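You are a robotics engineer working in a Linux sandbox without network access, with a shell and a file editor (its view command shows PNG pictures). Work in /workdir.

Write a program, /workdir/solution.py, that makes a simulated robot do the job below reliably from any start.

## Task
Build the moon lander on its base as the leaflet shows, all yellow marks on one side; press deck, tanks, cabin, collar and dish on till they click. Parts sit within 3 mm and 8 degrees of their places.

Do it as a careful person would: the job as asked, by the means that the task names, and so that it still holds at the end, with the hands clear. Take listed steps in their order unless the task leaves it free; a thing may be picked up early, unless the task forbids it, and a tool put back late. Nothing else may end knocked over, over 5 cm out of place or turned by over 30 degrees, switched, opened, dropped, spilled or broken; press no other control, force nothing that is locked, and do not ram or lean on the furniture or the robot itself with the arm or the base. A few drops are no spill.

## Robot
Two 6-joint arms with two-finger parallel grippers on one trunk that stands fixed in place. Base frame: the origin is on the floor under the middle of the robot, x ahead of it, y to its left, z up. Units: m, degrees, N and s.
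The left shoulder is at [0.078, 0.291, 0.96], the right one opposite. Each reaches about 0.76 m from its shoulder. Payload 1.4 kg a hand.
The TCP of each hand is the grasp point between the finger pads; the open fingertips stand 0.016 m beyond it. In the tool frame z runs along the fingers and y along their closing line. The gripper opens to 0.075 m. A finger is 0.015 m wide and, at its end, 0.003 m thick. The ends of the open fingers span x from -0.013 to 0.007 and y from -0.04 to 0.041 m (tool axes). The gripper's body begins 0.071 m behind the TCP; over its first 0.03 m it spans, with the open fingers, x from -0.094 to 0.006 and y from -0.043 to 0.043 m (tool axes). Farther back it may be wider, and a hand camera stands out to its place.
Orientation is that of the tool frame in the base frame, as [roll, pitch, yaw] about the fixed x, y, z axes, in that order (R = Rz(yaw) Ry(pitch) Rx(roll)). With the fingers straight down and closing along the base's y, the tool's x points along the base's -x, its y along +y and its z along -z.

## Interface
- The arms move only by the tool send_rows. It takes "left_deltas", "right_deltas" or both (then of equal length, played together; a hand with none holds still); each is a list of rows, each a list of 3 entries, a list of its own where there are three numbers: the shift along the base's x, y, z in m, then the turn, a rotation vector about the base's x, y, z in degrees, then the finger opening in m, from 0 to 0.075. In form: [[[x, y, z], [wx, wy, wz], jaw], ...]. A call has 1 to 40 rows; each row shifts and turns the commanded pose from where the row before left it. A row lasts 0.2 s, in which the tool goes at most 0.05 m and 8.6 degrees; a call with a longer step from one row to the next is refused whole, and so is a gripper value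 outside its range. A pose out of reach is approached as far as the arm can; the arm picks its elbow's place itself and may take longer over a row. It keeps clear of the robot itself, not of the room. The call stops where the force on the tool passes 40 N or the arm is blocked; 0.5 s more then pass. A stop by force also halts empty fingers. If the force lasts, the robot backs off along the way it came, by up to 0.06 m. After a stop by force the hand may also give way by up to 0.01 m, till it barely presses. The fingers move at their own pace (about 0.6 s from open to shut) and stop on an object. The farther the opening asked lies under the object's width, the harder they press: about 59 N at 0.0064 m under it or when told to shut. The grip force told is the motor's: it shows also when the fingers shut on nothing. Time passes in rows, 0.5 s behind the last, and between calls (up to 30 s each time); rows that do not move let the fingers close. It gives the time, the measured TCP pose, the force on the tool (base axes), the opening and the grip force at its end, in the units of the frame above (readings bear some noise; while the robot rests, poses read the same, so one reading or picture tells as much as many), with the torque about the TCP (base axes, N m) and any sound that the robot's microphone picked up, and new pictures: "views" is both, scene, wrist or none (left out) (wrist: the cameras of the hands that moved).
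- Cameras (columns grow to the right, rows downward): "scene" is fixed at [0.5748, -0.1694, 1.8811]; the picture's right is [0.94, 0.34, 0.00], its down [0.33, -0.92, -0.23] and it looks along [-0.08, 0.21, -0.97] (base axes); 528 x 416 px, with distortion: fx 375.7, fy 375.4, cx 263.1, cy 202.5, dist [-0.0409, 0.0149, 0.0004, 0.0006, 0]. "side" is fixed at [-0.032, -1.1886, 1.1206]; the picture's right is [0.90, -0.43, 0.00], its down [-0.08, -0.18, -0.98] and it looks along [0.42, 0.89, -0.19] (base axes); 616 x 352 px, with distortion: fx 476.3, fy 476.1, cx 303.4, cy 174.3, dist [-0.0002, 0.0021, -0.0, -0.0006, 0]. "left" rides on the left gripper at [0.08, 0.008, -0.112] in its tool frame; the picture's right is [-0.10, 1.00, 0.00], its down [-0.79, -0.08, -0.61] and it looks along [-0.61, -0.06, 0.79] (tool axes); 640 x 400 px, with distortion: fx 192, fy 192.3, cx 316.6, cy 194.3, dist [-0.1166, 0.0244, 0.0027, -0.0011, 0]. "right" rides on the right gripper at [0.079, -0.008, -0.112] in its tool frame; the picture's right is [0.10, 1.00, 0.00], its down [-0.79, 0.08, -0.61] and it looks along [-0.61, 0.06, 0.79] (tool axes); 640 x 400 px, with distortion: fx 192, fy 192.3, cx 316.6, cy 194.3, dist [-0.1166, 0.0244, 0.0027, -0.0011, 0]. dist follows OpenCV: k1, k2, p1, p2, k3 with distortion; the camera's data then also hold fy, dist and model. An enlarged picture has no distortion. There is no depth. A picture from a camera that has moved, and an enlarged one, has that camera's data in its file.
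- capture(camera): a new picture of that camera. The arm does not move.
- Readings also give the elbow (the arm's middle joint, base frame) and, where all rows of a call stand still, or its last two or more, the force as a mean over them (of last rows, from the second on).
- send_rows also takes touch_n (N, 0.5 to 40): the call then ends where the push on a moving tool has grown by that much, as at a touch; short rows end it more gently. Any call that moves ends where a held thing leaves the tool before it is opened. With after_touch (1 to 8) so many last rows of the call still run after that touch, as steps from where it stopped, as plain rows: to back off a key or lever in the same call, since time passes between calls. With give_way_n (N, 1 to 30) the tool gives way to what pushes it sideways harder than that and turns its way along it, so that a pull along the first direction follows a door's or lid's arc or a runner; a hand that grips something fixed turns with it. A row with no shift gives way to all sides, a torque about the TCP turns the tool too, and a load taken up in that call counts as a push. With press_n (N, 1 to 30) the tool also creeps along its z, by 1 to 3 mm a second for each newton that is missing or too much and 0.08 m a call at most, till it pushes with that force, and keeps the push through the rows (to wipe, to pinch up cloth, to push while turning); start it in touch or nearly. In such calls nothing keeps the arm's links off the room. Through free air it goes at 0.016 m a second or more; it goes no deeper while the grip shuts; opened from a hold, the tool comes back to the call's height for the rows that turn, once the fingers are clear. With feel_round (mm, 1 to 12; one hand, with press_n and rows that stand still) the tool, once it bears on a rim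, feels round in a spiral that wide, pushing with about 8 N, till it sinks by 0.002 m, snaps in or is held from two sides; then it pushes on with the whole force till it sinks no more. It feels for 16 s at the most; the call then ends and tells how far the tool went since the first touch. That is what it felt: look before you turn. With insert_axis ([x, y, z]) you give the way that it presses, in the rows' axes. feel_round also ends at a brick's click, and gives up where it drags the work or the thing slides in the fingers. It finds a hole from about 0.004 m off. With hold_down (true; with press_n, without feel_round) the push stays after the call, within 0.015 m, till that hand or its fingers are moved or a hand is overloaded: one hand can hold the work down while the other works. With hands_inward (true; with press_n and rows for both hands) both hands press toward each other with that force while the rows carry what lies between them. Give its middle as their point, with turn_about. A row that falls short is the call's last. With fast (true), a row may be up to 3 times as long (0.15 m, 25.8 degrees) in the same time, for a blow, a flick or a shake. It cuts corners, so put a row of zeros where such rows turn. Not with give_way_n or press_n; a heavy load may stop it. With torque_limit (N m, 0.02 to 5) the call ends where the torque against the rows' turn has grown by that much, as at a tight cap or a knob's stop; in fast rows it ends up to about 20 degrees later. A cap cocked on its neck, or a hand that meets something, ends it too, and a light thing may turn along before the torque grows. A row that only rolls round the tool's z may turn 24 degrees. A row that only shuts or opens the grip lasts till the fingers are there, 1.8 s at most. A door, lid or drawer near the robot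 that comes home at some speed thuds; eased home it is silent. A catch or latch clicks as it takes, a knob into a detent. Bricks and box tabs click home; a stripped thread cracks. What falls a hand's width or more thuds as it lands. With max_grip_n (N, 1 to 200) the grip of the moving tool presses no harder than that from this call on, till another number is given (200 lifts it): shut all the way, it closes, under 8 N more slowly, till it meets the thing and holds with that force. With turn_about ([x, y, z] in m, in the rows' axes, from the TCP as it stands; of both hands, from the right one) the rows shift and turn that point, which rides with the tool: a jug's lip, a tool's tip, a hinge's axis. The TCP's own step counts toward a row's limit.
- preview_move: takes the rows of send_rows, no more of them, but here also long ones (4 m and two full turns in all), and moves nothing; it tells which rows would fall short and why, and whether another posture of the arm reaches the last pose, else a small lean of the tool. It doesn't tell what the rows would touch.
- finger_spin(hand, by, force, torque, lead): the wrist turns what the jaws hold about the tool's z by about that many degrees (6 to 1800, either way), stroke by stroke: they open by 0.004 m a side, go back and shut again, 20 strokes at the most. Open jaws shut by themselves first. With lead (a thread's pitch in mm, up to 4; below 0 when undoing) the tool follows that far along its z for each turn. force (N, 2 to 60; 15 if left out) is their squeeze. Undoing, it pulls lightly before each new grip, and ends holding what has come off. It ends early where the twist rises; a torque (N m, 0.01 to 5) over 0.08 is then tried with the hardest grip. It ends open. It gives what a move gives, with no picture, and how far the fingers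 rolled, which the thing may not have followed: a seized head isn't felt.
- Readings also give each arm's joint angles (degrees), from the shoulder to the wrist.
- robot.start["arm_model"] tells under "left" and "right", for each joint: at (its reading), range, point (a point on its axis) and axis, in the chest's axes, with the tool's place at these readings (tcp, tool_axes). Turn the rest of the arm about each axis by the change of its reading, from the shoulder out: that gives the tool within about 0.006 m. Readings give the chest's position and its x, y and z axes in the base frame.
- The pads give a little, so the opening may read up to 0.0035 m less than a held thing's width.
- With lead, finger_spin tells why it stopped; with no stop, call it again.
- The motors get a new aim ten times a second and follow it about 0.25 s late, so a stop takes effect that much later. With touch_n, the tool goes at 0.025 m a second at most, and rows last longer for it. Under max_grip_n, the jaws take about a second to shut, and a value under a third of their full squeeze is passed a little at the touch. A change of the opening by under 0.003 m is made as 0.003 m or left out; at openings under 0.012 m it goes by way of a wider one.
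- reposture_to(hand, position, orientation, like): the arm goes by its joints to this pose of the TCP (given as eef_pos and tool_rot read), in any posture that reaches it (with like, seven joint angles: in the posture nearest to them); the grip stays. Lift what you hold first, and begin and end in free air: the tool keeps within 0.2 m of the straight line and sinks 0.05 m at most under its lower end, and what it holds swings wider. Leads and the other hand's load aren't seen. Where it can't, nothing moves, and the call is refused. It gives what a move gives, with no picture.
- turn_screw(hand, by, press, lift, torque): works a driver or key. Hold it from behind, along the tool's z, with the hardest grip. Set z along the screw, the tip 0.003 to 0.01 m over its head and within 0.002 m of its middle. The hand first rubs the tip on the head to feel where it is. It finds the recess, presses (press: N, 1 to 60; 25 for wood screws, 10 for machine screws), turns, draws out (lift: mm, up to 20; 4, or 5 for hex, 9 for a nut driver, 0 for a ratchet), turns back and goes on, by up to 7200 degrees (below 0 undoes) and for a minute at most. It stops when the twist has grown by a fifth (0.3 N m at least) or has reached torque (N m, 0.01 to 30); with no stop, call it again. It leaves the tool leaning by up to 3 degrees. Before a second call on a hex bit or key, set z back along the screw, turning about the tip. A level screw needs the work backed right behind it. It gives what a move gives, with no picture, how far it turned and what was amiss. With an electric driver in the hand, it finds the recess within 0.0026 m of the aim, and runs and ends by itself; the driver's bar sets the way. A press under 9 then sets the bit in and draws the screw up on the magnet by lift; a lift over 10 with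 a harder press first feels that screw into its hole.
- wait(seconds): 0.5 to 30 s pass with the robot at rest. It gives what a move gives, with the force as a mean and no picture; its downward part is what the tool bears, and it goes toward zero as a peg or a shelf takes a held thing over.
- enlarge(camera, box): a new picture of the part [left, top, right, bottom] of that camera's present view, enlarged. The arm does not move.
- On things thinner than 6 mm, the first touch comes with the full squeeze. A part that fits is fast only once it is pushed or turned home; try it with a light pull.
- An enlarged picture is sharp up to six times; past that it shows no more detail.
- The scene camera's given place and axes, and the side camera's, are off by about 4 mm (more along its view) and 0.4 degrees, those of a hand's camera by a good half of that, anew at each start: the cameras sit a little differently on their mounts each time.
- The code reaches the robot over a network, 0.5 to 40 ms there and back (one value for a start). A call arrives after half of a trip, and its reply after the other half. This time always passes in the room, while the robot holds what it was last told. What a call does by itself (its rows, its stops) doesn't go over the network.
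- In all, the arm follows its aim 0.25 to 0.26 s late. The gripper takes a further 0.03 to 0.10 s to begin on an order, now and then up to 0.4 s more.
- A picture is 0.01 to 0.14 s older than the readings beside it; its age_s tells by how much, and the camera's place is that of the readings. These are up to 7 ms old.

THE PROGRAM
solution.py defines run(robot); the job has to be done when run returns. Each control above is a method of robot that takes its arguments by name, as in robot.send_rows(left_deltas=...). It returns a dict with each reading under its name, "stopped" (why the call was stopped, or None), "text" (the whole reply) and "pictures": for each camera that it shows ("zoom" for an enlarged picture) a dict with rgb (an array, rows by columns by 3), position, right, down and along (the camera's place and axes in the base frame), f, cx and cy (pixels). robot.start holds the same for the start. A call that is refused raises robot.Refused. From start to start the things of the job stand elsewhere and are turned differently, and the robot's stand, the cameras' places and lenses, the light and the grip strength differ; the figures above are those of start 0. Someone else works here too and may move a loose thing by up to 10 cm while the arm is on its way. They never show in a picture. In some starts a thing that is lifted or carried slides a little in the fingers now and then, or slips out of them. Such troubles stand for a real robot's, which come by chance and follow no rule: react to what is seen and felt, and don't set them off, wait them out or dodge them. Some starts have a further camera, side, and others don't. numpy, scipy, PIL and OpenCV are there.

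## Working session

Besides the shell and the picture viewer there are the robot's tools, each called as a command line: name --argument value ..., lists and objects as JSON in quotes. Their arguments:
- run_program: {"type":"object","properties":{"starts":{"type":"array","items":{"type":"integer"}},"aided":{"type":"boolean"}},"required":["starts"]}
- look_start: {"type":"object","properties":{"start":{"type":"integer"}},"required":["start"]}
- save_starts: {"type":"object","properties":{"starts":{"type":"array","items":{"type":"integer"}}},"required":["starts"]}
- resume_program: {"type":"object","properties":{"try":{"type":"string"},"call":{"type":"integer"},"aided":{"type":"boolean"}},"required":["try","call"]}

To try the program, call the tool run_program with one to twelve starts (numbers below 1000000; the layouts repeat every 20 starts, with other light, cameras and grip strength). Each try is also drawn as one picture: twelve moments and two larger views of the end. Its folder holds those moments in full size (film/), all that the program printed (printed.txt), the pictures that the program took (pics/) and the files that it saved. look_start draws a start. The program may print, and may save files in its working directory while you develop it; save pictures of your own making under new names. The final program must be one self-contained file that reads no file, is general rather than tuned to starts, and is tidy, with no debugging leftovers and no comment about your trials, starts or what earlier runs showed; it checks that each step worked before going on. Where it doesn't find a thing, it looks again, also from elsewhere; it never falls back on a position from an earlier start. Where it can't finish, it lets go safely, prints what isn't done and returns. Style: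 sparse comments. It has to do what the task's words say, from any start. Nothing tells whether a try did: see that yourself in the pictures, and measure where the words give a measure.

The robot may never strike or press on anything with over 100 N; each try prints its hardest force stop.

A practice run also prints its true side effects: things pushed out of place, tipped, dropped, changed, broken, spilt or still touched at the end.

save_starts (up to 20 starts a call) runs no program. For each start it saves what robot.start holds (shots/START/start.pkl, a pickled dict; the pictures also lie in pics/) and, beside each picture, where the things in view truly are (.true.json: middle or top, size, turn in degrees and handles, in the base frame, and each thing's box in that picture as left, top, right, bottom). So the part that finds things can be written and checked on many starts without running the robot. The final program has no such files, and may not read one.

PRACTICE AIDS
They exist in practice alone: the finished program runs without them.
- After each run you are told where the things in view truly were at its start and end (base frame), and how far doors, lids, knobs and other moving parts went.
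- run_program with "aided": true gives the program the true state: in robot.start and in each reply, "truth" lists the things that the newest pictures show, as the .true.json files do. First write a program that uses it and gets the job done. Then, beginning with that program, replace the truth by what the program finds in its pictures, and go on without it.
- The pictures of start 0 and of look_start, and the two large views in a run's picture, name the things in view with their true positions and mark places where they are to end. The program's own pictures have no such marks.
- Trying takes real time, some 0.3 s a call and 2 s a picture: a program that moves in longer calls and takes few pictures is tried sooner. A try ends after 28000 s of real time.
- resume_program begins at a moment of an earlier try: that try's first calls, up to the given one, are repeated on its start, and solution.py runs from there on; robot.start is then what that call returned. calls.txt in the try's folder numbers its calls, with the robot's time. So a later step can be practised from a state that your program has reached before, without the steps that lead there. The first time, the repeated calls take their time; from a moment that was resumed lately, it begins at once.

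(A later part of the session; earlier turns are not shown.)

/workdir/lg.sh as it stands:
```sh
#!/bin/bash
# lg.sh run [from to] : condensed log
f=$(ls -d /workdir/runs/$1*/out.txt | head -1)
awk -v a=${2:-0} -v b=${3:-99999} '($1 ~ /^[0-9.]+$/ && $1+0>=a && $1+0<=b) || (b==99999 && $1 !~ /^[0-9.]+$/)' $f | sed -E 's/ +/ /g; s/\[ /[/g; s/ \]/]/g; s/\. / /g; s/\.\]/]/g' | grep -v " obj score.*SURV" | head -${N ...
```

```bash
cd /workdir && cat src/i_work.py
```

```text
# ---------------------------------------------------------------- moving and looking

class Handling:
    """Moves the arms among the things, and measures with their cameras."""

    def __init__(self, robot):
        self.robot, self.world, self.watcher = Controls(robot), None, None
        self.arms = [Arm(self.robot, name) for name in HANDS]

    def other(self, arm):
        return self.arms[self.arms[0] is arm]

    def carried(self):
        for arm in self.arms:
            if arm.part:
                arm.part.T = arm.load

    def route(self, arm, q, jaw):
        """Postures that lead to q, with the least detour that keeps clear of everything."""
        self.carried()
        things = self.world.things(arm.part) + arm_things(self.other(arm), self.other(arm).links)
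        some = [np.flatnonzero(SIDES)[k::3] for k in (0, 1)] + [SIDES == 0]
        balls = np.vstack([hand_at(np.eye(4), width, k) for width, k in zip((arm.width, jaw, jaw), some)])
        radii = np.concatenate([RADII[k] for k in some])
        if arm.part:
            points = apply(inv(arm.grip.T), arm.part.shape.sample(80))
            balls, radii = np.vstack([balls, points]), np.r_[radii, np.zeros(len(points))]
        detours = [np.array([-out, -up, 0, 0, 0, 0.0]) for out in (0, 20) for up in (0, 4, 8, 14, 22, 32)]
        best = -np.inf, None
        for first, last in sorted(itertools.product(detours, detours), key=lambda pair: abs(np.array(pair)).sum()):
            corners = [arm.links, arm.links + first, q + last, q]
            path = np.vstack([corners[:1]] + [np.linspace(a, b, int((abs(b - a) / PACE).max()) + 2)[1:]
                                              for a, b in zip(corners, corners[1:]) if (a != b).any()])
            tested = np.vstack([np.linspace(*path[:2], 6), path[2:-2], np.linspace(*path[-2:], 6)])
            at = apply(arm.pose_at(tested), balls)
            gap = np.minimum(gaps(at, radii, things, 0.03),
                             gaps(forearm(arm.side, tested), np.full(5, 0.045), things, 0.03)).min(1)
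            need = [0.7 * gap[k] + 0.25 * norm(at - at[k]).min(1) for k in (0, -1)]
            spare = (gap - np.minimum(np.min(need, 0), 0.028)).min()
            if spare > best[0]:
                best = spare, path[1:]
            if spare > -0.001:
                break
        log("  route", arm.name, "spare", round(best[0] / MM, 1), "rows", len(best[1]), first[:2], last[:2])  #DEV
        if best[0] < -0.022:
            raise Hitch(f"the {arm.name} arm finds no free way")
        return best[1]

    def park(self, arm):
        if self.watcher is arm:
            self.watcher = None
        if abs(arm.q - PARK).max() > 5:
            arm.trim = np.eye(4)
            arm.follow(self.route(arm, PARK, arm.width), hold=0)

    def travel(self, arm, T, jaw=None, alone=True):
        if alone:
            self.park(self.other(arm))
        arm.trim = np.eye(4)
        arm.follow(self.route(arm, arm.nearest(T), arm.width if jaw is None else jaw), jaw)
        arm.aim_at(arm.aim)

    def blockers(self, arm, *but):
        """What may hide something from an arm's camera, apart from its own hand."""
        things = [self.world.base, self.world.rack] + self.world.parts
        return ([(t.shape, t.T, 0.0 if t.seat is not None or not t.kind else 0.001) for t in things
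                 if t and t not in but and t is not arm.part]
                + [(shape, T, 0.001) for shape, T in self.other(arm).shapes()])

    def locate(self, arm, marks):
        """Finds where the arm's camera is; marks pairs its views with things whose places are known."""
        self.carried()
        prior, sights = arm.pose @ arm.mount, []
        for view, things in marks:
            view = copy.copy(view)
            if arm.part:
                view.riders = view.riders + [(arm.part.shape, inv(prior) @ arm.load, 0.001)]
            sights += [Sight(view, t.shape, self.blockers(arm, t), t.T) for t in things]
        found = seek(sights, prior, arm.camera_spread())
        if found.score < 0.25 or found.score * found.count < 20:
            raise Hitch(f"the {arm.name} camera does not show what it should")
        arm.learn(found.T, 4 * found.cov)
        for view, _ in marks:
            view.T = found.T

    def orient(self, arm):
        self.locate(arm, [(arm.picture(), self.world.fixtures + self.world.fitted(["deck"]))])

    def calibrate(self, arm):
        """Finds how the camera sits on the hand, by the fingers."""
        tips = np.array([[0, y * arm.width / 2, z] for y in (-1, 1) for z in (0.016, -0.02)])
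        view = arm.picture(apply(arm.pose, tips), 0.012)
        view.riders = []
        sights = [Sight(view, shape, [], T) for shape, T in hand_shapes(np.eye(4), arm.width)[:2]]
        found = fit(sights, arm.mount, spread(2.5, 0)[:, :3])
        if found.score > 0.35:
            arm.mount = found.T
        self.orient(arm)

    def inspect(self, arm, part, shift=3.0, degrees=4.0):
        """Measures a part that lies free, and gives the sights of it."""
        sights = [Sight(arm.picture(part.corners, 0.004 * shift), part.shape, self.blockers(arm, part))]
        level = angle(part.T[:3, 2], EZ) < 3 and part.kind.name != "leg"
        root = hinged(part.T, frame(p=part.centre), [shift, shift, 1 if level else 2],
                      [1 if level else degrees] * 2 + [degrees])
        found = seek(sights, part.T, root)
        if found.count >= 30:
            if found.score < 0.33:
                self.world.doubted.append(copy.copy(part))
                raise Hitch(f"the {part.kind.name} is not where it was")
            part.T = found.T
        return sights

    def search_hand(self, arm, pivot):
        """Looks for a part that has swung about the line between the pads, or rolled about its strut."""
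        part, axes = arm.part, [pivot[:3, 1]]
        if part.kind.name == "leg" and arm.grip.width < 0.007:
            axes.append(part.T[:3, :3] @ unit(ANKLE - KNEE))
        poses = [frame(turn(axis, degrees), pivot[:3, 3]) @ shifted(part.T, -pivot[:3, 3])
                 for axis in axes for degrees in range(-108, 109, 12)]
        view = arm.picture(np.vstack(apply(np.array(poses), part.shape.corners)))
        sights = [Sight(view, part.shape, self.blockers(arm))]
        return max((fit(sights, T, hinged(T, pivot, [2, 0.8, 2], 5), 1) for T in poses), key=lambda f: f.support)

    def measure_load(self, arm, sights=None):
        """Measures how the part sits in the fingers."""
        self.carried()
        part, pivot = arm.part, arm.pose @ frame(p=PAD)
        found = seek(sights or [Sight(arm.picture(part.corners, 0.008), part.shape, self.blockers(arm))],
                     part.T, hinged(part.T, pivot, [1.5, 0.8, 1.5], [2.5, 4, 2.5]))
        if found.count >= 25:
            if found.score < 0.42 and not sights:
                found = max(found, self.search_hand(arm, pivot), key=lambda f: f.score - 0.15 * (f is not found))
            if found.score < 0.3:
                raise Hitch(f"the {part.kind.name} is not seen in the hand")
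            part.T, arm.grip = found.T, replace(arm.grip, T=inv(found.T) @ arm.pose)

    def misfit(self, part, sights):
        """How far a fitted part is shifted, turned, and turned about its peg, as far as the sights show it."""
        found = fit(sights, part.T, spread(1.5, 2.5))
        log("  CHECK", part.kind.name, round(found.score, 2), found.count, np.round(part.off(found.T) / [MM, 1], 1), np.round(np.degrees(between(part.T, found.T)[3:]), 1))  #DEV
        if found.count < 60:
            return np.zeros(3)
        twist = 0 if part.kind.round else np.degrees(abs(between(part.T, found.T)[5]))
        return np.r_[part.off(found.T), twist] if found.score > 0.2 else np.full(3, np.inf)

    def close(self, arm, part, grip):
        arm.set_jaw(0)
        log("  closed on", round(arm.width / MM, 1), "of", round(grip.width / MM, 1))  #DEV
        if not grip.least < arm.width < grip.width + 0.003:
            raise Hitch(f"the fingers missed the {part.kind.name}")
        held = inv(arm.pose) @ part.T
        planned = inv(grip.T)
        held = frame(swing(held[:3, :3] @ planned[1, :3], EY)) @ held
        held = shifted(held, -apply(held @ grip.T, PAD)[1] * EY)
        arm.part, arm.grip = part, Grip(inv(held), grip.width, 0.0, grip.firm)

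    def let_go(self, arm, opening):
        self.carried()
        arm.send([arm.rest()] * 2)
        arm.set_jaw(opening)
        arm.part = arm.grip = None

    def lift(self, arm, by=HOVER):
        arm.follow(arm.straight(raised(arm.pose, by)), hold=1)

    def withdraw(self, arm):
        """Takes the empty hand away, upwards or backwards, whichever gets it clear sooner."""
        self.carried()
        things, T = self.world.things() + arm_things(self.other(arm), self.other(arm).links), arm.pose
        ways = unit(np.linspace(EZ, -T[:3, 2], 3))
        shifts = ways[:, None, None] * np.linspace(0.002, HOVER, 12)[:, None, None]
        gap = gaps(hand_at(T, arm.width) + shifts, RADII, things, 0.005)
        way = ways[(((0.005 - gap) ** 2).sum((1, 2)) + [0, 2e-6, 4e-6]).argmin()]
        log("  NOTE withdraw", np.round(((0.005 - gap) ** 2).sum((1, 2)) * 1e6), np.round(gap.min((1, 2)) / MM, 1)) if way[2] < 0.999 else 0  #DEV
        arm.follow(arm.straight(shifted(T, HOVER * way)), hold=1)


# ---------------------------------------------------------------- the steps of a plan

TWIST = 4.5


class Steps(Handling):

    def grasp_pose(self, part, move):
        """The tool's pose for a grip; among obstacles the hand does not follow all of a part's unforeseen turn."""
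        goal, shares = part.T @ move.grip.T @ frame(p=PAD), np.array([0, 0.5, 1])
        back = between(goal, move.T @ move.grip.T) * [0, 0, 0, 1, 1, 1]
        T = np.array([self.world.above_ground(U, move.opening)
                      for U in nudged(goal, np.outer(shares, back)) @ frame(p=-PAD)])
        cost = crowding(T, np.full(3, move.opening), self.world.things(part), np.zeros((1, 3, 3)))
        cost += awkward(move.arm.joints_for(T))
        return T[(np.minimum(cost, 50 - 10 * shares) + 10 * norm(back) * shares).argmin()]

    def pick(self, part, move):
        arm, part.T = move.arm, move.T
        self.travel(arm, raised(part.T @ move.grip.T, HOVER), move.opening)
        self.orient(arm)
        sights = self.inspect(arm, part)
        if part.kind.marked and reversed_marks(sights, part.T):
            part.T = part.T @ HALF_TURN
            move = replace(move, T=move.T @ HALF_TURN, grip=replace(move.grip, T=HALF_TURN @ move.grip.T))
        for _ in range(3):
            goal = self.grasp_pose(part, move)
            tips, points = apply(goal, 0.016 * EZ), apply(part.T, part.shape.sample(200))
            top = points[norm((points - tips)[:, :2]) < move.opening / 2 + 0.012, 2].max(initial=tips[2])
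            over = raised(goal, min(top - tips[2] + 0.006, HOVER - 0.004))
            arm.follow(arm.straight(over, 0.007))
            arm.settle(over, max((move.opening - move.grip.width) / 5, 0.0015), 3)
            arm.follow(arm.straight(raised(goal, 0.003), 0.007))
            self.inspect(arm, part, 1.5, 2.0)
            if arm.settle(self.grasp_pose(part, move), 0.002) < 0.0055:
                break
            log("NOTE pick again")  #DEV
        self.close(arm, part, move.grip)
        self.lift(arm)
        self.measure_load(arm)

    def set_down(self, part, move):
        arm, ground = move.arm, self.world.mat.T[2, 3]
        place = move.T @ move.grip.T @ inv(arm.grip.T)
        place = raised(place, ground - apply(place, part.shape.corners)[:, 2].min())
        self.travel(arm, raised(place @ arm.grip.T, HOVER))
        self.orient(arm)
        self.measure_load(arm)
        arm.follow(arm.straight(raised(place @ arm.grip.T, 0.004), 0.007))
        self.sink(arm, apply(arm.load, part.shape.corners)[:, 2].min() - ground + 0.002)
        self.let_go(arm, move.opening)
        part.T = shifted(move.T, (part.centre - apply(move.T, part.shape.centre)) * [1, 1, 0])
        self.lift(arm)

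    def sink(self, arm, by):
        """Lowers the hand by the shoulder alone, so that the wrist stays as it is."""
        step = -by / leverage(arm.side, arm.links, arm.pose[:3, 3])[2, 1] * np.eye(6)[1]
        arm.follow(arm.links + step * np.linspace(0, 1, int(abs(by) / 0.003) + 2)[1:, None])

    def draw_near(self, taker, giver, hold, error, within):
        """The taker measures the offered part and moves to a pose in its axes; gives the miss that is left.
        A turn of the part is put down to the giver's grip, a shift to the taker's arm."""
        part, pivot = giver.part, giver.pose @ frame(p=PAD)
        sight = Sight(taker.picture(part.corners, 0.004 * error + 0.004), part.shape, self.blockers(taker, part))
        found = seek([sight], part.T, hinged(part.T, pivot, error, error))
        if found.score < 0.33:
            raise Hitch(f"the {taker.name} camera does not show the {part.kind.name}")
        moved = apply(found.T @ inv(part.T), pivot[:3, 3]) - pivot[:3, 3]
        taker.trim, part.T = shifted(taker.trim, -moved), shifted(found.T, -moved)
        giver.grip = replace(giver.grip, T=inv(part.T) @ giver.pose)
        if norm(between(taker.pose, part.T @ hold)[:3]) > 0.005:
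            taker.follow(taker.straight(part.T @ hold, 0.006))
        return taker.settle(part.T @ hold, within, 4)

    def hand_over(self, part, move):
        taker, giver, grip = move.arm, self.other(move.arm), move.grip
        self.travel(giver, move.T @ giver.grip.T)
        self.measure_load(giver)
        self.travel(taker, backed(part.T @ grip.T), move.opening, alone=False)
        for _ in range(3):
            if all(self.draw_near(taker, giver, backed(grip.T, back), error, 0.0012 + back / 15) < 0.0055
                   for back, error in ((0.017, 5.0), (0.0, 1.5), (0.0, 1.0))):
                break
            log("NOTE hand over again")  #DEV
        self.close(taker, part, grip)
        giver.part = None
        self.let_go(giver, giver.grip.width + 0.008)
        giver.follow(giver.straight(backed(giver.pose)), hold=0)
        self.park(giver)
        self.measure_load(taker)

    def post_watcher(self, holder, seat):
        """Has the free arm look on from the side."""
        arm = self.other(holder)
        T = vantage(arm, holder, seat, self.world)
        try:
            if T is not None:
                self.travel(arm, T, alone=False)
                self.orient(arm)
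                self.watcher = arm
        except Hitch:
            self.park(arm)

    def watch(self, worker, part, seat):
        """Close views of a part and its seat from both arms, each camera placed by what carries the seat."""
        self.carried()
        carrier, sights = self.world.carrier(part.kind), []
        socket = apply(part.T, part.shape.corners[norm(part.shape.corners[:, :2]) < 0.07])
        near = [carrier] + ([self.world.carrier(carrier.kind)] if carrier.kind and carrier.kind.round else [])
        built = [self.world.base] + [thing for thing in self.world.fitted() if thing is not part]
        for arm in filter(None, (worker, self.watcher)):
            view = arm.picture(np.vstack([socket, seat[:3, 3]]), 0.016 if arm is worker else 0.03)
            wide = [] if carrier.kind else [(arm.picture(), self.world.fixtures)]
            for marks in (near, built):
                with contextlib.suppress(Hitch):
                    self.locate(arm, [(view, marks)] + wide)
                    sights.append(Sight(view, part.shape, self.blockers(arm, part)))
                    break
        if not sights:
            raise Hitch(f"no camera shows the seat of the {part.kind.name}")
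        return sights

    def study(self, arm, seat):
        """The pose of the part in the hand, in the axes of its seat."""
        self.measure_load(arm, self.watch(arm, arm.part, seat))
        found = inv(seat) @ arm.load
        log("  STUDY", np.round(found[:3, 3] / MM, 2), np.round(np.degrees(rotvec(found[:3, :3])), 1), "F", arm.force, "grip", np.round(arm.grip.T[:3, 3] / MM, 1))  #DEV
        return found

    def align(self, arm, seat, aside):
        """Brings the socket to where lowering the shoulder takes it onto the peg, or a little aside."""
        kind = arm.part.kind
        top = apply(seat, kind.peg * EZ) + aside
        for attempt in range(14):
            found = self.study(arm, seat)
            mouth = arm.load[:3, 3]
            J = leverage(arm.side, arm.links, mouth)[:3, :3]
            slant = J[:, 1] / J[2, 1]
            height = mouth[2] - top[2]
            miss = (mouth - top - (height + 0.0007) * slant)[:2]
            turned = np.degrees(norm(rotvec(found[:3, :3])[:2 if kind.round else 3]))
            log("  miss", np.round(miss / MM, 2), "height", round(height / MM, 1), "turned", round(turned, 1))  #DEV
            if norm(miss) < (0.8 + 0.06 * attempt) * MM and turned < 2 + 0.15 * attempt and height < 0.012:
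                break
            goal = shifted(seat, top - seat[:3, 3] + 0.007 * slant) @ arm.grip.T
            if height > 0.016 or turned > 1.8 + 0.15 * attempt:
                arm.follow(arm.straight(raised(goal, 0.002), 0.006))
                continue
            flat = J[:2] - np.outer(slant[:2], J[2])
            step = np.zeros(6)
            step[[0, 2]] = np.linalg.solve(flat[:, [0, 2]], -miss)
            step[:3] *= norm(flat.T) * abs(step[:3]) > 0.0004
            after = height + J[2] @ step[:3]
            if not 0.0025 < after < 0.011:
                step[1] = (0.007 - after) / J[2, 1]
            arm.follow([arm.links + step])
        return height

    def engage(self, arm, seat):
        """Lowers the socket onto its peg. It is aimed short, as the wrist lets it slide on till it drops in."""
        kind = arm.part.kind
        slide = sliding(arm.side, arm.links, arm.load[:3, 3])
        for extra in (0, 1.2, -1.2, 0, 2.2, -2.2):
            by = self.align(arm, seat, -(2.8 * slide + extra * unit(slide)) * MM) + min(kind.peg, 0.008)
            for step in range(4):
                if step % 2 and above < 0.0022 and norm(aside) < 0.002:
                    self.push(arm, seat, (6,))
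                else:
                    self.sink(arm, by)
                found = self.study(arm, seat)
                aside, above = seat[:3, :2] @ found[:2, 3], found[2, 3] - kind.peg
                log("  NOTE sunk", step, "along", round(aside @ unit(slide) / MM, 1), "across", round(np.cross(aside, unit(slide))[2] / MM, 1), "above", round(above / MM, 1), "slide", round(norm(slide), 2))  #DEV
                if above < -0.0015 and norm(aside) < (0.006 if kind.name == "bell" else 0.0027):
                    return found
                coming = np.clip(aside @ unit(slide), -0.007 * norm(slide), 0) * unit(slide)
                if norm(aside - coming) > 0.0018 + max(above - 0.001, 0) * 0.5:
                    break
                by = max(above, 0) + 0.007
            self.sink(arm, min(above, 0) - 0.012)
        raise Hitch(f"the {kind.name} does not find its peg")

    def push(self, arm, seat, forces):
        """Aims the part at its seat, and then past it with each force in turn, till it clicks."""
        mouth, clicks = apply(inv(arm.pose), arm.load[:3, 3]), self.robot.clicks
        q = arm.trimmed(shifted(arm.load, seat[:3, 3] - arm.load[:3, 3]) @ arm.grip.T, mouth, 180)
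        lead = q + arm.drag.mean(0) + np.ptp(arm.drag, axis=0) / 2 * np.eye(6)[1]
        past = windup(arm.side, q, seat[:3, 3], -EZ)
        aims, reached = list(np.linspace(arm.aim, lead, 4)[1:]), 0
        for force in forces:
            aims += [lead + f * past for f in [*np.arange(reached, force, 2.5), force, force]]
            try:
                arm.send(aims)
            except Stop:
                return
            log("  pushed", force, "F", arm.force)  #DEV
            aims, reached = [], force
            if self.robot.clicks > clicks:
                break
        arm.send([lead + f * past for f in np.linspace(reached, 1, int(reached / 6) + 2)[1:]])

    def drive_home(self, arm, seat):
        kind, clicks = arm.part.kind, self.robot.clicks
        if self.engage(arm, seat)[2, 3] > 0.014:
            arm.follow(arm.straight(raised(seat, 0.004) @ arm.grip.T, 0.004))
            self.study(arm, seat)
        for force, drop in ((4, 0.0013), (8, 0.0013), (12, min(kind.peg / 2, 0.005))):
            if self.robot.clicks == clicks:
                self.push(arm, seat, (13, 19, 25, 31) if kind.clicks else (force,))
            height = self.study(arm, seat)[2, 3]
            if self.robot.clicks > clicks if kind.clicks else height < drop:
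                return
        raise Hitch(f"the {kind.name} does not go home")

    def straighten(self, arm, part, pose, grip):
        """Takes hold again of a part that has turned on its peg, and turns it back."""
        seat = part.T
        for goal in (shifted(pose, (arm.pose - pose)[:3, 3] / 2), pose):
            arm.follow(arm.straight(goal))
            arm.settle(goal, 0.0012)
        self.close(arm, part, grip)
        part.seat = None
        self.study(arm, seat)
        arm.settle(seat @ arm.grip.T, 0.002, 2)
        self.study(arm, seat)
        self.push(arm, seat, (4,))

    def release(self, part, move):
        """Lets go of a part on its seat, and makes sure that the fingers have not moved it."""
        arm = move.arm
        for tries_left in (2, 1, 0):
            pose, grip = arm.pose, arm.grip
            self.let_go(arm, move.opening)
            part.T, part.seat = move.T, move.seat
            self.withdraw(arm)
            if part.kind.clicks:
                return
            shift, turned, twist = self.misfit(part, self.watch(arm, part, move.T))
            if twist < TWIST and shift < 0.002 or twist > 15 or shift > 0.006 or not tries_left:
                break
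            log("NOTE straighten", round(twist, 1))  #DEV
            self.straighten(arm, part, pose, grip)
        if not in_place(shift, turned):
            self.world.unseat(part)
            raise Hitch(f"the {part.kind.name} did not stay on its seat")

    def fit(self, part, move):
        arm, kind, seat, clicks = move.arm, part.kind, move.T, self.robot.clicks
        self.travel(arm, raised(seat, kind.peg + 0.025) @ arm.grip.T)
        self.orient(arm)
        self.post_watcher(arm, seat)
        try:
            self.drive_home(arm, seat)
        except Hitch:
            if not (kind.clicks and self.robot.clicks > clicks):
                raise
        self.release(part, move)
        self.park(self.other(arm))
```

run_program --starts '[113,114,115,116,117,118,119]'

```text
start 113: the program ran to its end; ended at 1207 s after 923 calls; force stops 0; side effects: none; picture: runs/027_start113/film.png
truly, at the start (base frame, m): engine bell middle [0.372, -0.071, 0.766], turned -9.0 degrees; landing leg middle [0.615, -0.248, 0.783], turned -180.0 degrees; landing leg middle [0.581, -0.467, 0.754], turned 45.0 degrees; landing leg middle [0.44, -0.34, 0.758], turned -93.0 degrees; landing leg middle [0.574, -0.314, 0.758], turned 170.0 degrees; solar wing middle [0.53, -0.236, 0.756], turned -90.0 degrees; solar wing middle [0.443, -0.192, 0.756], turned -11.0 degrees; moon rover middle [0.482, -0.332, 0.758], turned 179.0 degrees; descent deck middle [0.608, 0.139, 0.774], turned 23.0 degrees; orange lander tank middle [0.578, 0.33, 0.763], turned 87.0 degrees; orange lander tank middle [0.475, 0.185, 0.763], turned -90.0 degrees; white lander tank middle [0.489, 0.273, 0.763], turned 57.0 degrees; white lander tank middle [0.378, 0.152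, 0.763], turned 94.0 degrees; crew cabin middle [0.516, 0.414, 0.763], turned -172.0 degrees; docking collar middle [0.395, -0.297, 0.759], turned -18.0 degrees; dish antenna middle [0.496, -0.443, 0.761], turned -46.0 degrees
truly, at the end (base frame, m): engine bell middle [0.55, -0.05, 0.79], turned 30.0 degrees; landing leg middle [0.499, -0.1, 0.799], turned -136.0 degrees; landing leg middle [0.601, -0.101, 0.799], turned -45.0 degrees; landing leg middle [0.602, 0.001, 0.799], turned 45.0 degrees; landing leg middle [0.5, 0.001, 0.799], turned 136.0 degrees; solar wing middle [0.55, -0.127, 0.86], turned -90.0 degrees; solar wing middle [0.55, 0.027, 0.86], turned 90.0 degrees; moon rover middle [0.473, -0.05, 0.774], turned -90.0 degrees; descent deck middle [0.551, -0.05, 0.833], turned -90.0 degrees; orange lander tank middle [0.551, -0.01, 0.833], turned -8.0 degrees; orange lander tank middle [0.55, -0.09, 0.833], turned -54.0 degrees; white lander tank middle [0.511, -0.05, 0.833], turned 43.0 degrees; white lander tank middle [0.591, -0.05, 0.833], turned -8.0 degrees; crew cabin middle [0.551, -0.05, 0.873], turned -90.0 degrees; docking collar middle [0.551, -0.05, 0.9], turned 68.0 degrees; dish antenna middle [0.551, -0.05, 0.916], turned -31.0 degrees
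The lander is built.

start 114: the program ran to its end; ended at 1186 s after 942 calls; force stops 0; side effects: none; picture: runs/027_start114/film.png
truly, at the start (base frame, m): engine bell middle [0.349, 0.268, 0.766], turned 29.0 degrees; landing leg middle [0.545, -0.182, 0.76], turned 161.0 degrees; landing leg middle [0.532, -0.211, 0.758], turned -24.0 degrees; landing leg middle [0.593, -0.301, 0.754], turned -163.0 degrees; landing leg middle [0.378, -0.296, 0.754], turned 57.0 degrees; solar wing middle [0.48, -0.086, 0.756], turned -90.0 degrees; solar wing middle [0.336, -0.1, 0.756], turned 112.0 degrees; moon rover middle [0.411, -0.097, 0.758], turned -34.0 degrees; descent deck middle [0.535, 0.295, 0.774], turned -90.0 degrees; orange lander tank middle [0.402, 0.445, 0.763], turned -59.0 degrees; orange lander tank middle [0.434, 0.291, 0.763], turned 94.0 degrees; white lander tank middle [0.473, 0.46, 0.763], turned -110.0 degrees; white lander tank middle [0.349, 0.347, 0.763], turned -171.0 degrees; crew cabin middle [0.564, 0.478, 0.772], turned -55.0 degrees; docking collar middle [0.457, -0.189, 0.759], turned -162.0 degrees; dish antenna middle [0.471, -0.278, 0.761], turned -32.0 degrees
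truly, at the end (base frame, m): engine bell middle [0.5, 0.1, 0.79], turned 45.0 degrees; landing leg middle [0.551, 0.049, 0.799], turned -46.0 degrees; landing leg middle [0.551, 0.151, 0.799], turned 47.0 degrees; landing leg middle [0.449, 0.05, 0.799], turned -137.0 degrees; landing leg middle [0.45, 0.15, 0.799], turned 136.0 degrees; solar wing middle [0.5, 0.023, 0.86], turned -90.0 degrees; solar wing middle [0.501, 0.177, 0.86], turned 90.0 degrees; moon rover middle [0.424, 0.1, 0.774], turned -90.0 degrees; descent deck middle [0.501, 0.1, 0.833], turned -90.0 degrees; orange lander tank middle [0.501, 0.14, 0.833], turned -137.0 degrees; orange lander tank middle [0.5, 0.06, 0.833], turned -74.0 degrees; white lander tank middle [0.461, 0.1, 0.833], turned -89.0 degrees; white lander tank middle [0.541, 0.1, 0.833], turned -170.0 degrees; crew cabin middle [0.501, 0.1, 0.873], turned -90.0 degrees; docking collar middle [0.501, 0.1, 0.9], turned -87.0 degrees; dish antenna middle [0.501, 0.1, 0.916], turned 59.0 degrees
Trying again: the collar is not where it was
The lander is built.

start 115: the program ran to its end; ended at 309 s after 263 calls; force stops 0; side effects: lander leg1 is still touched; picture: runs/027_start115/film.png
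truly, at the start (base frame, m): engine bell middle [0.279, 0.029, 0.766], turned -157.0 degrees; landing leg middle [0.386, -0.328, 0.758], turned 11.0 degrees; landing leg middle [0.508, -0.239, 0.758], turned 2.0 degrees; landing leg middle [0.393, -0.401, 0.758], turned -134.0 degrees; landing leg middle [0.521, -0.452, 0.756], turned 116.0 degrees; solar wing middle [0.39, -0.205, 0.756], turned 7.0 degrees; solar wing middle [0.271, -0.131, 0.756], turned 118.0 degrees; moon rover middle [0.438, -0.459, 0.755], turned -27.0 degrees; descent deck middle [0.485, 0.145, 0.774], turned -90.0 degrees; orange lander tank middle [0.354, 0.365, 0.753], turned 0.0 degrees; orange lander tank middle [0.337, 0.142, 0.763], turned -4.0 degrees; white lander tank middle [0.348, 0.29, 0.763], turned -135.0 degrees; white lander tank middle [0.272, 0.155, 0.763], turned 129.0 degrees; crew cabin middle [0.464, 0.297, 0.772], turned 27.0 degrees; docking collar middle [0.444, -0.396, 0.759], turned 161.0 degrees; dish antenna middle [0.329, -0.331, 0.761], turned -152.0 degrees
truly, at the end (base frame, m): engine bell middle [0.45, -0.05, 0.79], turned 49.0 degrees; landing leg middle [0.386, -0.328, 0.758], turned 11.0 degrees; landing leg middle [0.304, -0.408, 0.81], turned 0.0 degrees; landing leg middle [0.393, -0.401, 0.758], turned -134.0 degrees; landing leg middle [0.521, -0.452, 0.756], turned 116.0 degrees; solar wing middle [0.39, -0.205, 0.756], turned 7.0 degrees; solar wing middle [0.271, -0.131, 0.756], turned 118.0 degrees; moon rover middle [0.373, -0.05, 0.774], turned 90.0 degrees; descent deck middle [0.45, -0.05, 0.833], turned -90.0 degrees; orange lander tank middle [0.354, 0.365, 0.753], turned 0.0 degrees; orange lander tank middle [0.337, 0.142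, 0.763], turned -4.0 degrees; white lander tank middle [0.348, 0.29, 0.763], turned -135.0 degrees; white lander tank middle [0.272, 0.155, 0.763], turned 129.0 degrees; crew cabin middle [0.464, 0.297, 0.772], turned 27.0 degrees; docking collar middle [0.444, -0.396, 0.759], turned 161.0 degrees; dish antenna middle [0.329, -0.331, 0.761], turned -151.0 degrees
Trying again: the right arm was stopped
Trying again: the right arm was stopped
Trying again: the right arm was stopped
Trying again: the right arm was stopped
Trying again: the right arm was stopped
Trying again: the right arm was stopped
Trying again: the right arm was stopped
Trying again: the right arm was stopped

start 116: the program ran to its end; ended at 1490 s after 1130 calls; force stops 0; side effects: none; picture: runs/027_start116/film.png
truly, at the start (base frame, m): engine bell middle [0.445, 0.073, 0.766], turned -158.0 degrees; landing leg middle [0.67, -0.265, 0.783], turned -164.0 degrees; landing leg middle [0.468, -0.287, 0.758], turned 153.0 degrees; landing leg middle [0.676, -0.417, 0.75], turned 134.0 degrees; landing leg middle [0.611, -0.345, 0.758], turned 178.0 degrees; solar wing middle [0.595, -0.176, 0.756], turned -97.0 degrees; solar wing middle [0.475, -0.149, 0.756], turned 23.0 degrees; moon rover middle [0.519, -0.383, 0.758], turned -57.0 degrees; descent deck middle [0.673, 0.217, 0.774], turned -7.0 degrees; orange lander tank middle [0.494, 0.391, 0.763], turned 25.0 degrees; orange lander tank middle [0.473, 0.246, 0.763], turned -84.0 degrees; white lander tank middle [0.482, 0.48, 0.754], turned 48.0 degrees; white lander tank middle [0.527, 0.182, 0.763], turned 72.0 degrees; crew cabin middle [0.737, 0.367, 0.772], turned 52.0 degrees; docking collar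 middle [0.57, -0.269, 0.759], turned 167.0 degrees; dish antenna middle [0.463, -0.422, 0.755], turned -4.0 degrees
truly, at the end (base frame, m): engine bell middle [0.601, -0.001, 0.79], turned -160.0 degrees; landing leg middle [0.551, -0.051, 0.799], turned -135.0 degrees; landing leg middle [0.551, 0.05, 0.799], turned 134.0 degrees; landing leg middle [0.653, -0.05, 0.799], turned -41.0 degrees; landing leg middle [0.652, 0.05, 0.799], turned 45.0 degrees; solar wing middle [0.602, -0.077, 0.86], turned -89.0 degrees; solar wing middle [0.601, 0.077, 0.86], turned 91.0 degrees; moon rover middle [0.525, 0.0, 0.774], turned -90.0 degrees; descent deck middle [0.601, 0.0, 0.833], turned -90.0 degrees; orange lander tank middle [0.601, 0.04, 0.833], turned 12.0 degrees; orange lander tank middle [0.602, -0.04, 0.833], turned -57.0 degrees; white lander tank middle [0.641, 0.0, 0.833], turned -66.0 degrees; white lander tank middle [0.561, 0.0, 0.833], turned 50.0 degrees; crew cabin middle [0.601, 0.0, 0.873], turned -89.0 degrees; docking collar middle [0.601, 0.0, 0.9], turned -180.0 degrees; dish antenna middle [0.601, 0.0, 0.916], turned 71.0 degrees
Trying again: the left arm was stopped
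Trying again: the left arm was stopped
The lander is built.

start 117: the program ran to its end; ended at 1219 s after 942 calls; force stops 0; side effects: none; picture: runs/027_start117/film.png
truly, at the start (base frame, m): engine bell middle [0.315, 0.145, 0.766], turned -90.0 degrees; landing leg middle [0.481, -0.333, 0.758], turned 163.0 degrees; landing leg middle [0.46, -0.255, 0.758], turned 17.0 degrees; landing leg middle [0.342, -0.208, 0.758], turned 132.0 degrees; landing leg middle [0.323, -0.293, 0.758], turned 61.0 degrees; solar wing middle [0.269, 0.018, 0.756], turned 76.0 degrees; solar wing middle [0.279, -0.104, 0.756], turned -129.0 degrees; moon rover middle [0.436, -0.197, 0.758], turned 119.0 degrees; descent deck middle [0.485, 0.195, 0.774], turned -90.0 degrees; orange lander tank middle [0.475, 0.474, 0.754], turned 114.0 degrees; orange lander tank middle [0.314, 0.255, 0.763], turned 26.0 degrees; white lander tank middle [0.371, 0.328, 0.763], turned 5.0 degrees; white lander tank middle [0.322, 0.209, 0.763], turned 4.0 degrees; crew cabin middle [0.507, 0.39, 0.772], turned 24.0 degrees; docking collar middle [0.364, -0.41, 0.756], turned 150.0 degrees; dish antenna middle [0.495, -0.427, 0.755], turned -159.0 degrees
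truly, at the end (base frame, m): engine bell middle [0.45, 0.0, 0.79], turned -134.0 degrees; landing leg middle [0.399, -0.05, 0.799], turned -136.0 degrees; landing leg middle [0.4, 0.05, 0.799], turned 135.0 degrees; landing leg middle [0.501, -0.051, 0.799], turned -45.0 degrees; landing leg middle [0.501, 0.051, 0.799], turned 47.0 degrees; solar wing middle [0.45, 0.077, 0.86], turned 90.0 degrees; solar wing middle [0.45, -0.077, 0.86], turned -90.0 degrees; moon rover middle [0.373, 0.0, 0.774], turned -89.0 degrees; descent deck middle [0.451, 0.0, 0.833], turned -90.0 degrees; orange lander tank middle [0.451, -0.04, 0.833], turned 52.0 degrees; orange lander tank middle [0.451, 0.04, 0.833], turned 14.0 degrees; white lander tank middle [0.411, 0.0, 0.833], turned 61.0 degrees; white lander tank middle [0.491, 0.0, 0.833], turned 45.0 degrees; crew cabin middle [0.451, 0.0, 0.873], turned -90.0 degrees; docking collar middle [0.451, 0.0, 0.9], turned -87.0 degrees; dish antenna middle [0.451, 0.0, 0.916], turned -53.0 degrees
The lander is built.

start 118: the program ran to its end; ended at 229 s after 208 calls; force stops 0; side effects: lander rover is still touched; picture: runs/027_start118/film.png
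truly, at the start (base frame, m): engine bell middle [0.416, 0.086, 0.766], turned 70.0 degrees; landing leg middle [0.665, -0.248, 0.783], turned -180.0 degrees; landing leg middle [0.665, -0.296, 0.783], turned -180.0 degrees; landing leg middle [0.569, -0.415, 0.758], turned -49.0 degrees; landing leg middle [0.665, -0.392, 0.783], turned -180.0 degrees; solar wing middle [0.421, -0.087, 0.756], turned -102.0 degrees; solar wing middle [0.484, -0.202, 0.756], turned 8.0 degrees; moon rover middle [0.568, -0.256, 0.758], turned -120.0 degrees; descent deck middle [0.635, 0.145, 0.774], turned -90.0 degrees; orange lander tank middle [0.538, 0.323, 0.763], turned -139.0 degrees; orange lander tank middle [0.727, 0.217, 0.763], turned 161.0 degrees; white lander tank middle [0.66, 0.439, 0.754], turned -171.0 degrees; white lander tank middle [0.414, 0.164, 0.763], turned 91.0 degrees; crew cabin middle [0.592, 0.258, 0.772], turned -176.0 degrees; docking collar middle [0.449, -0.401, 0.759], turned -79.0 degrees; dish antenna middle [0.508, -0.349, 0.761], turned -128.0 degrees
truly, at the end (base frame, m): engine bell middle [0.6, -0.051, 0.79], turned 78.0 degrees; landing leg middle [0.665, -0.248, 0.783], turned -180.0 degrees; landing leg middle [0.665, -0.296, 0.783], turned -180.0 degrees; landing leg middle [0.569, -0.415, 0.758], turned -49.0 degrees; landing leg middle [0.665, -0.392, 0.783], turned -180.0 degrees; solar wing middle [0.421, -0.087, 0.756], turned -102.0 degrees; solar wing middle [0.484, -0.202, 0.756], turned 8.0 degrees; moon rover middle [0.531, -0.051, 1.031], turned -93.0 degrees; descent deck middle [0.635, 0.145, 0.774], turned -90.0 degrees; orange lander tank middle [0.538, 0.323, 0.763], turned -139.0 degrees; orange lander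 tank middle [0.727, 0.217, 0.763], turned 161.0 degrees; white lander tank middle [0.66, 0.439, 0.754], turned -171.0 degrees; white lander tank middle [0.414, 0.164, 0.763], turned 91.0 degrees; crew cabin middle [0.592, 0.258, 0.772], turned -176.0 degrees; docking collar middle [0.449, -0.401, 0.759], turned -79.0 degrees; dish antenna middle [0.508, -0.349, 0.761], turned -129.0 degrees
Trying again: the bell is not seen in the hand
Trying again: the rover is not seen in the hand
Trying again: there is no way on with the rover
Trying again: there is no way on with the rover
Trying again: there is no way on with the rover
Trying again: there is no way on with the rover
Trying again: there is no way on with the rover
Trying again: there is no way on with the rover

start 119: the program ran to its end; ended at 1141 s after 871 calls; force stops 0; side effects: none; picture: runs/027_start119/film.png
truly, at the start (base frame, m): engine bell middle [0.365, 0.045, 0.766], turned -90.0 degrees; landing leg middle [0.565, -0.298, 0.783], turned -180.0 degrees; landing leg middle [0.565, -0.346, 0.783], turned -180.0 degrees; landing leg middle [0.565, -0.394, 0.783], turned -180.0 degrees; landing leg middle [0.557, -0.5, 0.754], turned -5.0 degrees; solar wing middle [0.333, -0.282, 0.756], turned -103.0 degrees; solar wing middle [0.47, -0.279, 0.756], turned -73.0 degrees; moon rover middle [0.427, -0.397, 0.758], turned -163.0 degrees; descent deck middle [0.535, 0.095, 0.774], turned -90.0 degrees; orange lander tank middle [0.626, 0.223, 0.763], turned 105.0 degrees; orange lander tank middle [0.289, 0.094, 0.752], turned 89.0 degrees; white lander tank middle [0.317, 0.25, 0.763], turned -169.0 degrees; white lander tank middle [0.406, 0.13, 0.763], turned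 13.0 degrees; crew cabin middle [0.39, 0.358, 0.763], turned -140.0 degrees; docking collar middle [0.379, -0.424, 0.759], turned 89.0 degrees; dish antenna middle [0.463, -0.474, 0.761], turned 44.0 degrees
truly, at the end (base frame, m): engine bell middle [0.501, -0.1, 0.79], turned -179.0 degrees; landing leg middle [0.45, -0.049, 0.799], turned 136.0 degrees; landing leg middle [0.551, -0.151, 0.799], turned -45.0 degrees; landing leg middle [0.449, -0.15, 0.799], turned -136.0 degrees; landing leg middle [0.551, -0.049, 0.799], turned 46.0 degrees; solar wing middle [0.5, -0.177, 0.86], turned -90.0 degrees; solar wing middle [0.501, -0.023, 0.86], turned 90.0 degrees; moon rover middle [0.423, -0.1, 0.774], turned -90.0 degrees; descent deck middle [0.501, -0.1, 0.833], turned -91.0 degrees; orange lander tank middle [0.501, -0.06, 0.833], turned 43.0 degrees; orange lander tank middle [0.5, -0.14, 0.833], turned -111.0 degrees; white lander tank middle [0.461, -0.1, 0.833], turned 139.0 degrees; white lander tank middle [0.541, -0.1, 0.833], turned -48.0 degrees; crew cabin middle [0.501, -0.1, 0.873], turned -90.0 degrees; docking collar middle [0.501, -0.1, 0.9], turned 83.0 degrees; dish antenna middle [0.501, -0.1, 0.916], turned 169.0 degrees
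Trying again: the cabin is not where it was
The lander is built.
```

```bash
cd /workdir; N=70 ./lg.sh 027_start115 255 300 | cut -c1-330; echo; grep -E "REPLY" runs/027_start115/out.txt | head -5 | cut -c1-700
```

```text
 257.0 REPLY send_rows None ["right hand out of reach, approached as far as the arm can: row 28 (row 28: the arm would meet the robot's body; short by 0.01 m and 2.0 degr
 257.0 NOTE refused reposture_to it found no way there; nothing moved
 257.0 HITCH send < follow < travel < set_down < advance < <lambda> < persist the right arm was stopped
 259.9 follow right step [0 -7.08 -4.21 11.36 0 -0] miss [0.09 -1.66 0.26 -0.82 0.05 0.05]
 259.9 fit#113 leg obj score 0.56 n 284 strain 0.5 [-0.4 0 -0.5] [0.2 2.3 -0.3]
 259.9 == leg set down right 7.7 q [-40 9 156 -10 70 -33] grip [-6 12 7] [0.5 -0.8 0] [0 0 -1] call 226
 259.9 route right spare 3.1 rows 4 [0 0] [0 0]
 263.1 REPLY send_rows None ["right hand out of reach, approached as far as the arm can: row 3 (row 3: the arm would meet the robot's body; short by 0.006 m and 0.0 degre
 263.9 HITCH send < follow < travel < set_down < advance < <lambda> < persist the right arm was stopped
 266.6 follow right step [0 -6.36 -4.71 11.13 0 -0] miss [0.01 -0.54 -0.4 0.09 0.04 0.02]
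 266.6 fit#114 leg obj score 0.57 n 283 strain 0.5 [-0.2 -0.5 0.5] [0.2 0.4 0.1]
 266.6 == leg set down right 7.7 q [-40 9 156 -11 70 -33] grip [-6 12 7] [0.5 -0.8 0] [0 -0 -1] call 231
 266.6 route right spare 2.3 rows 4 [0 0] [0 0]
 269.7 REPLY send_rows None ["right hand out of reach, approached as far as the arm can: row 3 (row 3: the arm would meet the robot's body; short by 0.008 m and 0.0 degre
 270.4 HITCH send < follow < travel < set_down < advance < <lambda> < persist the right arm was stopped
 273.3 follow right step [-0 -6.23 -4.74 11.04 0 -0] miss [0.11 -0.26 -0.37 -0.13 0.11 -0.01]
 273.3 fit#115 leg obj score 0.58 n 286 strain 0.1 [-0.2 0.2 0.2] [0.1 0.1 0.1]
 273.3 == leg set down right 7.7 q [-40 9 156 -11 70 -33] grip [-6 12 7] [0.5 -0.8 0] [0 -0 -1] call 236
 273.3 route right spare 0.4 rows 4 [0 0] [0 0]
 276.2 REPLY send_rows None ["right hand out of reach, approached as far as the arm can: row 3 (row 3: the arm would meet the robot's body; short by 0.007 m and 0.0 degre
 277.0 HITCH send < follow < travel < set_down < advance < <lambda> < persist the right arm was stopped
 279.9 follow right step [0 -6.23 -4.71 10.99 0 0] miss [0.06 -0.35 -0.24 0.25 0.04 0.05]
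 279.9 fit#116 leg obj score 0.55 n 285 strain 0.0 [0.1 0.1 0.1] [-0 -0 0.2]
 279.9 == leg set down right 7.7 q [-40 9 156 -11 70 -33] grip [-6 12 7] [0.5 -0.8 0] [0 -0 -1] call 241
 279.9 route right spare 0.1 rows 4 [0 0] [0 0]
 282.8 REPLY send_rows None ["right hand out of reach, approached as far as the arm can: row 3 (row 3: the arm would meet the robot's body; short by 0.007 m and 0.0 degre
 283.5 HITCH send < follow < travel < set_down < advance < <lambda> < persist the right arm was stopped
 286.2 follow right step [0 -6.3 -4.7 11.07 0 0] miss [-0.04 -0.14 -0.08 -0.04 -0.08 -0.06]
 286.2 fit#117 leg obj score 0.53 n 284 strain 0.3 [0.4 0.3 0.2] [-0.1 -0.3 -0.1]
 286.2 == leg set down right 7.7 q [-40 9 156 -10 70 -33] grip [-6 12 7] [0.5 -0.8 0] [0 -0 -1] call 246
 286.2 route right spare 0.3 rows 4 [0 0] [0 0]
 289.1 REPLY send_rows None ["right hand out of reach, approached as far as the arm can: row 3 (row 3: the arm would meet the robot's body; short by 0.007 m and 0.0 degre
 289.8 HITCH send < follow < travel < set_down < advance < <lambda> < persist the right arm was stopped
 292.5 follow right step [0 -6.28 -4.71 11.05 0 0] miss [0 -0.13 0.07 -0.09 -0.05 0.03]
 292.5 fit#118 leg obj score 0.53 n 283 strain 0.2 [0.1 -0 0.5] [-0.2 -0.3 0]
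 292.5 == leg set down right 7.7 q [-40 9 156 -10 70 -33] grip [-6 12 7] [0.5 -0.8 0] [0 0 -1] call 251
 292.5 route right spare -0.1 rows 4 [0 0] [0 0]
 295.4 REPLY send_rows None ["right hand out of reach, approached as far as the arm can: row 3 (row 3: the arm would meet the robot's body; short by 0.005 m and 0.0 degre
 296.2 HITCH send < follow < travel < set_down < advance < <lambda> < persist the right arm was stopped
 298.8 follow right step [0 -6.36 -4.65 11.07 0 0] miss [0.1 -0.14 0.08 -0.12 -0.01 -0.05]
 298.8 fit#119 leg obj score 0.53 n 284 strain 0.2 [-0.1 -0.2 0.4] [0 0 0.1]
 298.8 == leg set down right 7.7 q [-40 9 156 -10 69 -33] grip [-6 12 7] [0.5 -0.8 0] [0 0 -1] call 256
 298.8 route right spare 1.3 rows 4 [0 0] [0 0]

 217.5   REPLY send_rows None ['heard: snap']
 257.0   REPLY send_rows None ["right hand out of reach, approached as far as the arm can: row 28 (row 28: the arm would meet the robot's body; short by 0.01 m and 2.0 degrees)"]
 263.1   REPLY send_rows None ["right hand out of reach, approached as far as the arm can: row 3 (row 3: the arm would meet the robot's body; short by 0.006 m and 0.0 degrees)"]
 269.7   REPLY send_rows None ["right hand out of reach, approached as far as the arm can: row 3 (row 3: the arm would meet the robot's body; short by 0.008 m and 0.0 degrees)"]
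 276.2   REPLY send_rows None ["right hand out of reach, approached as far as the arm can: row 3 (row 3: the arm would meet the robot's body; short by 0.007 m and 0.0 degrees)"]
```

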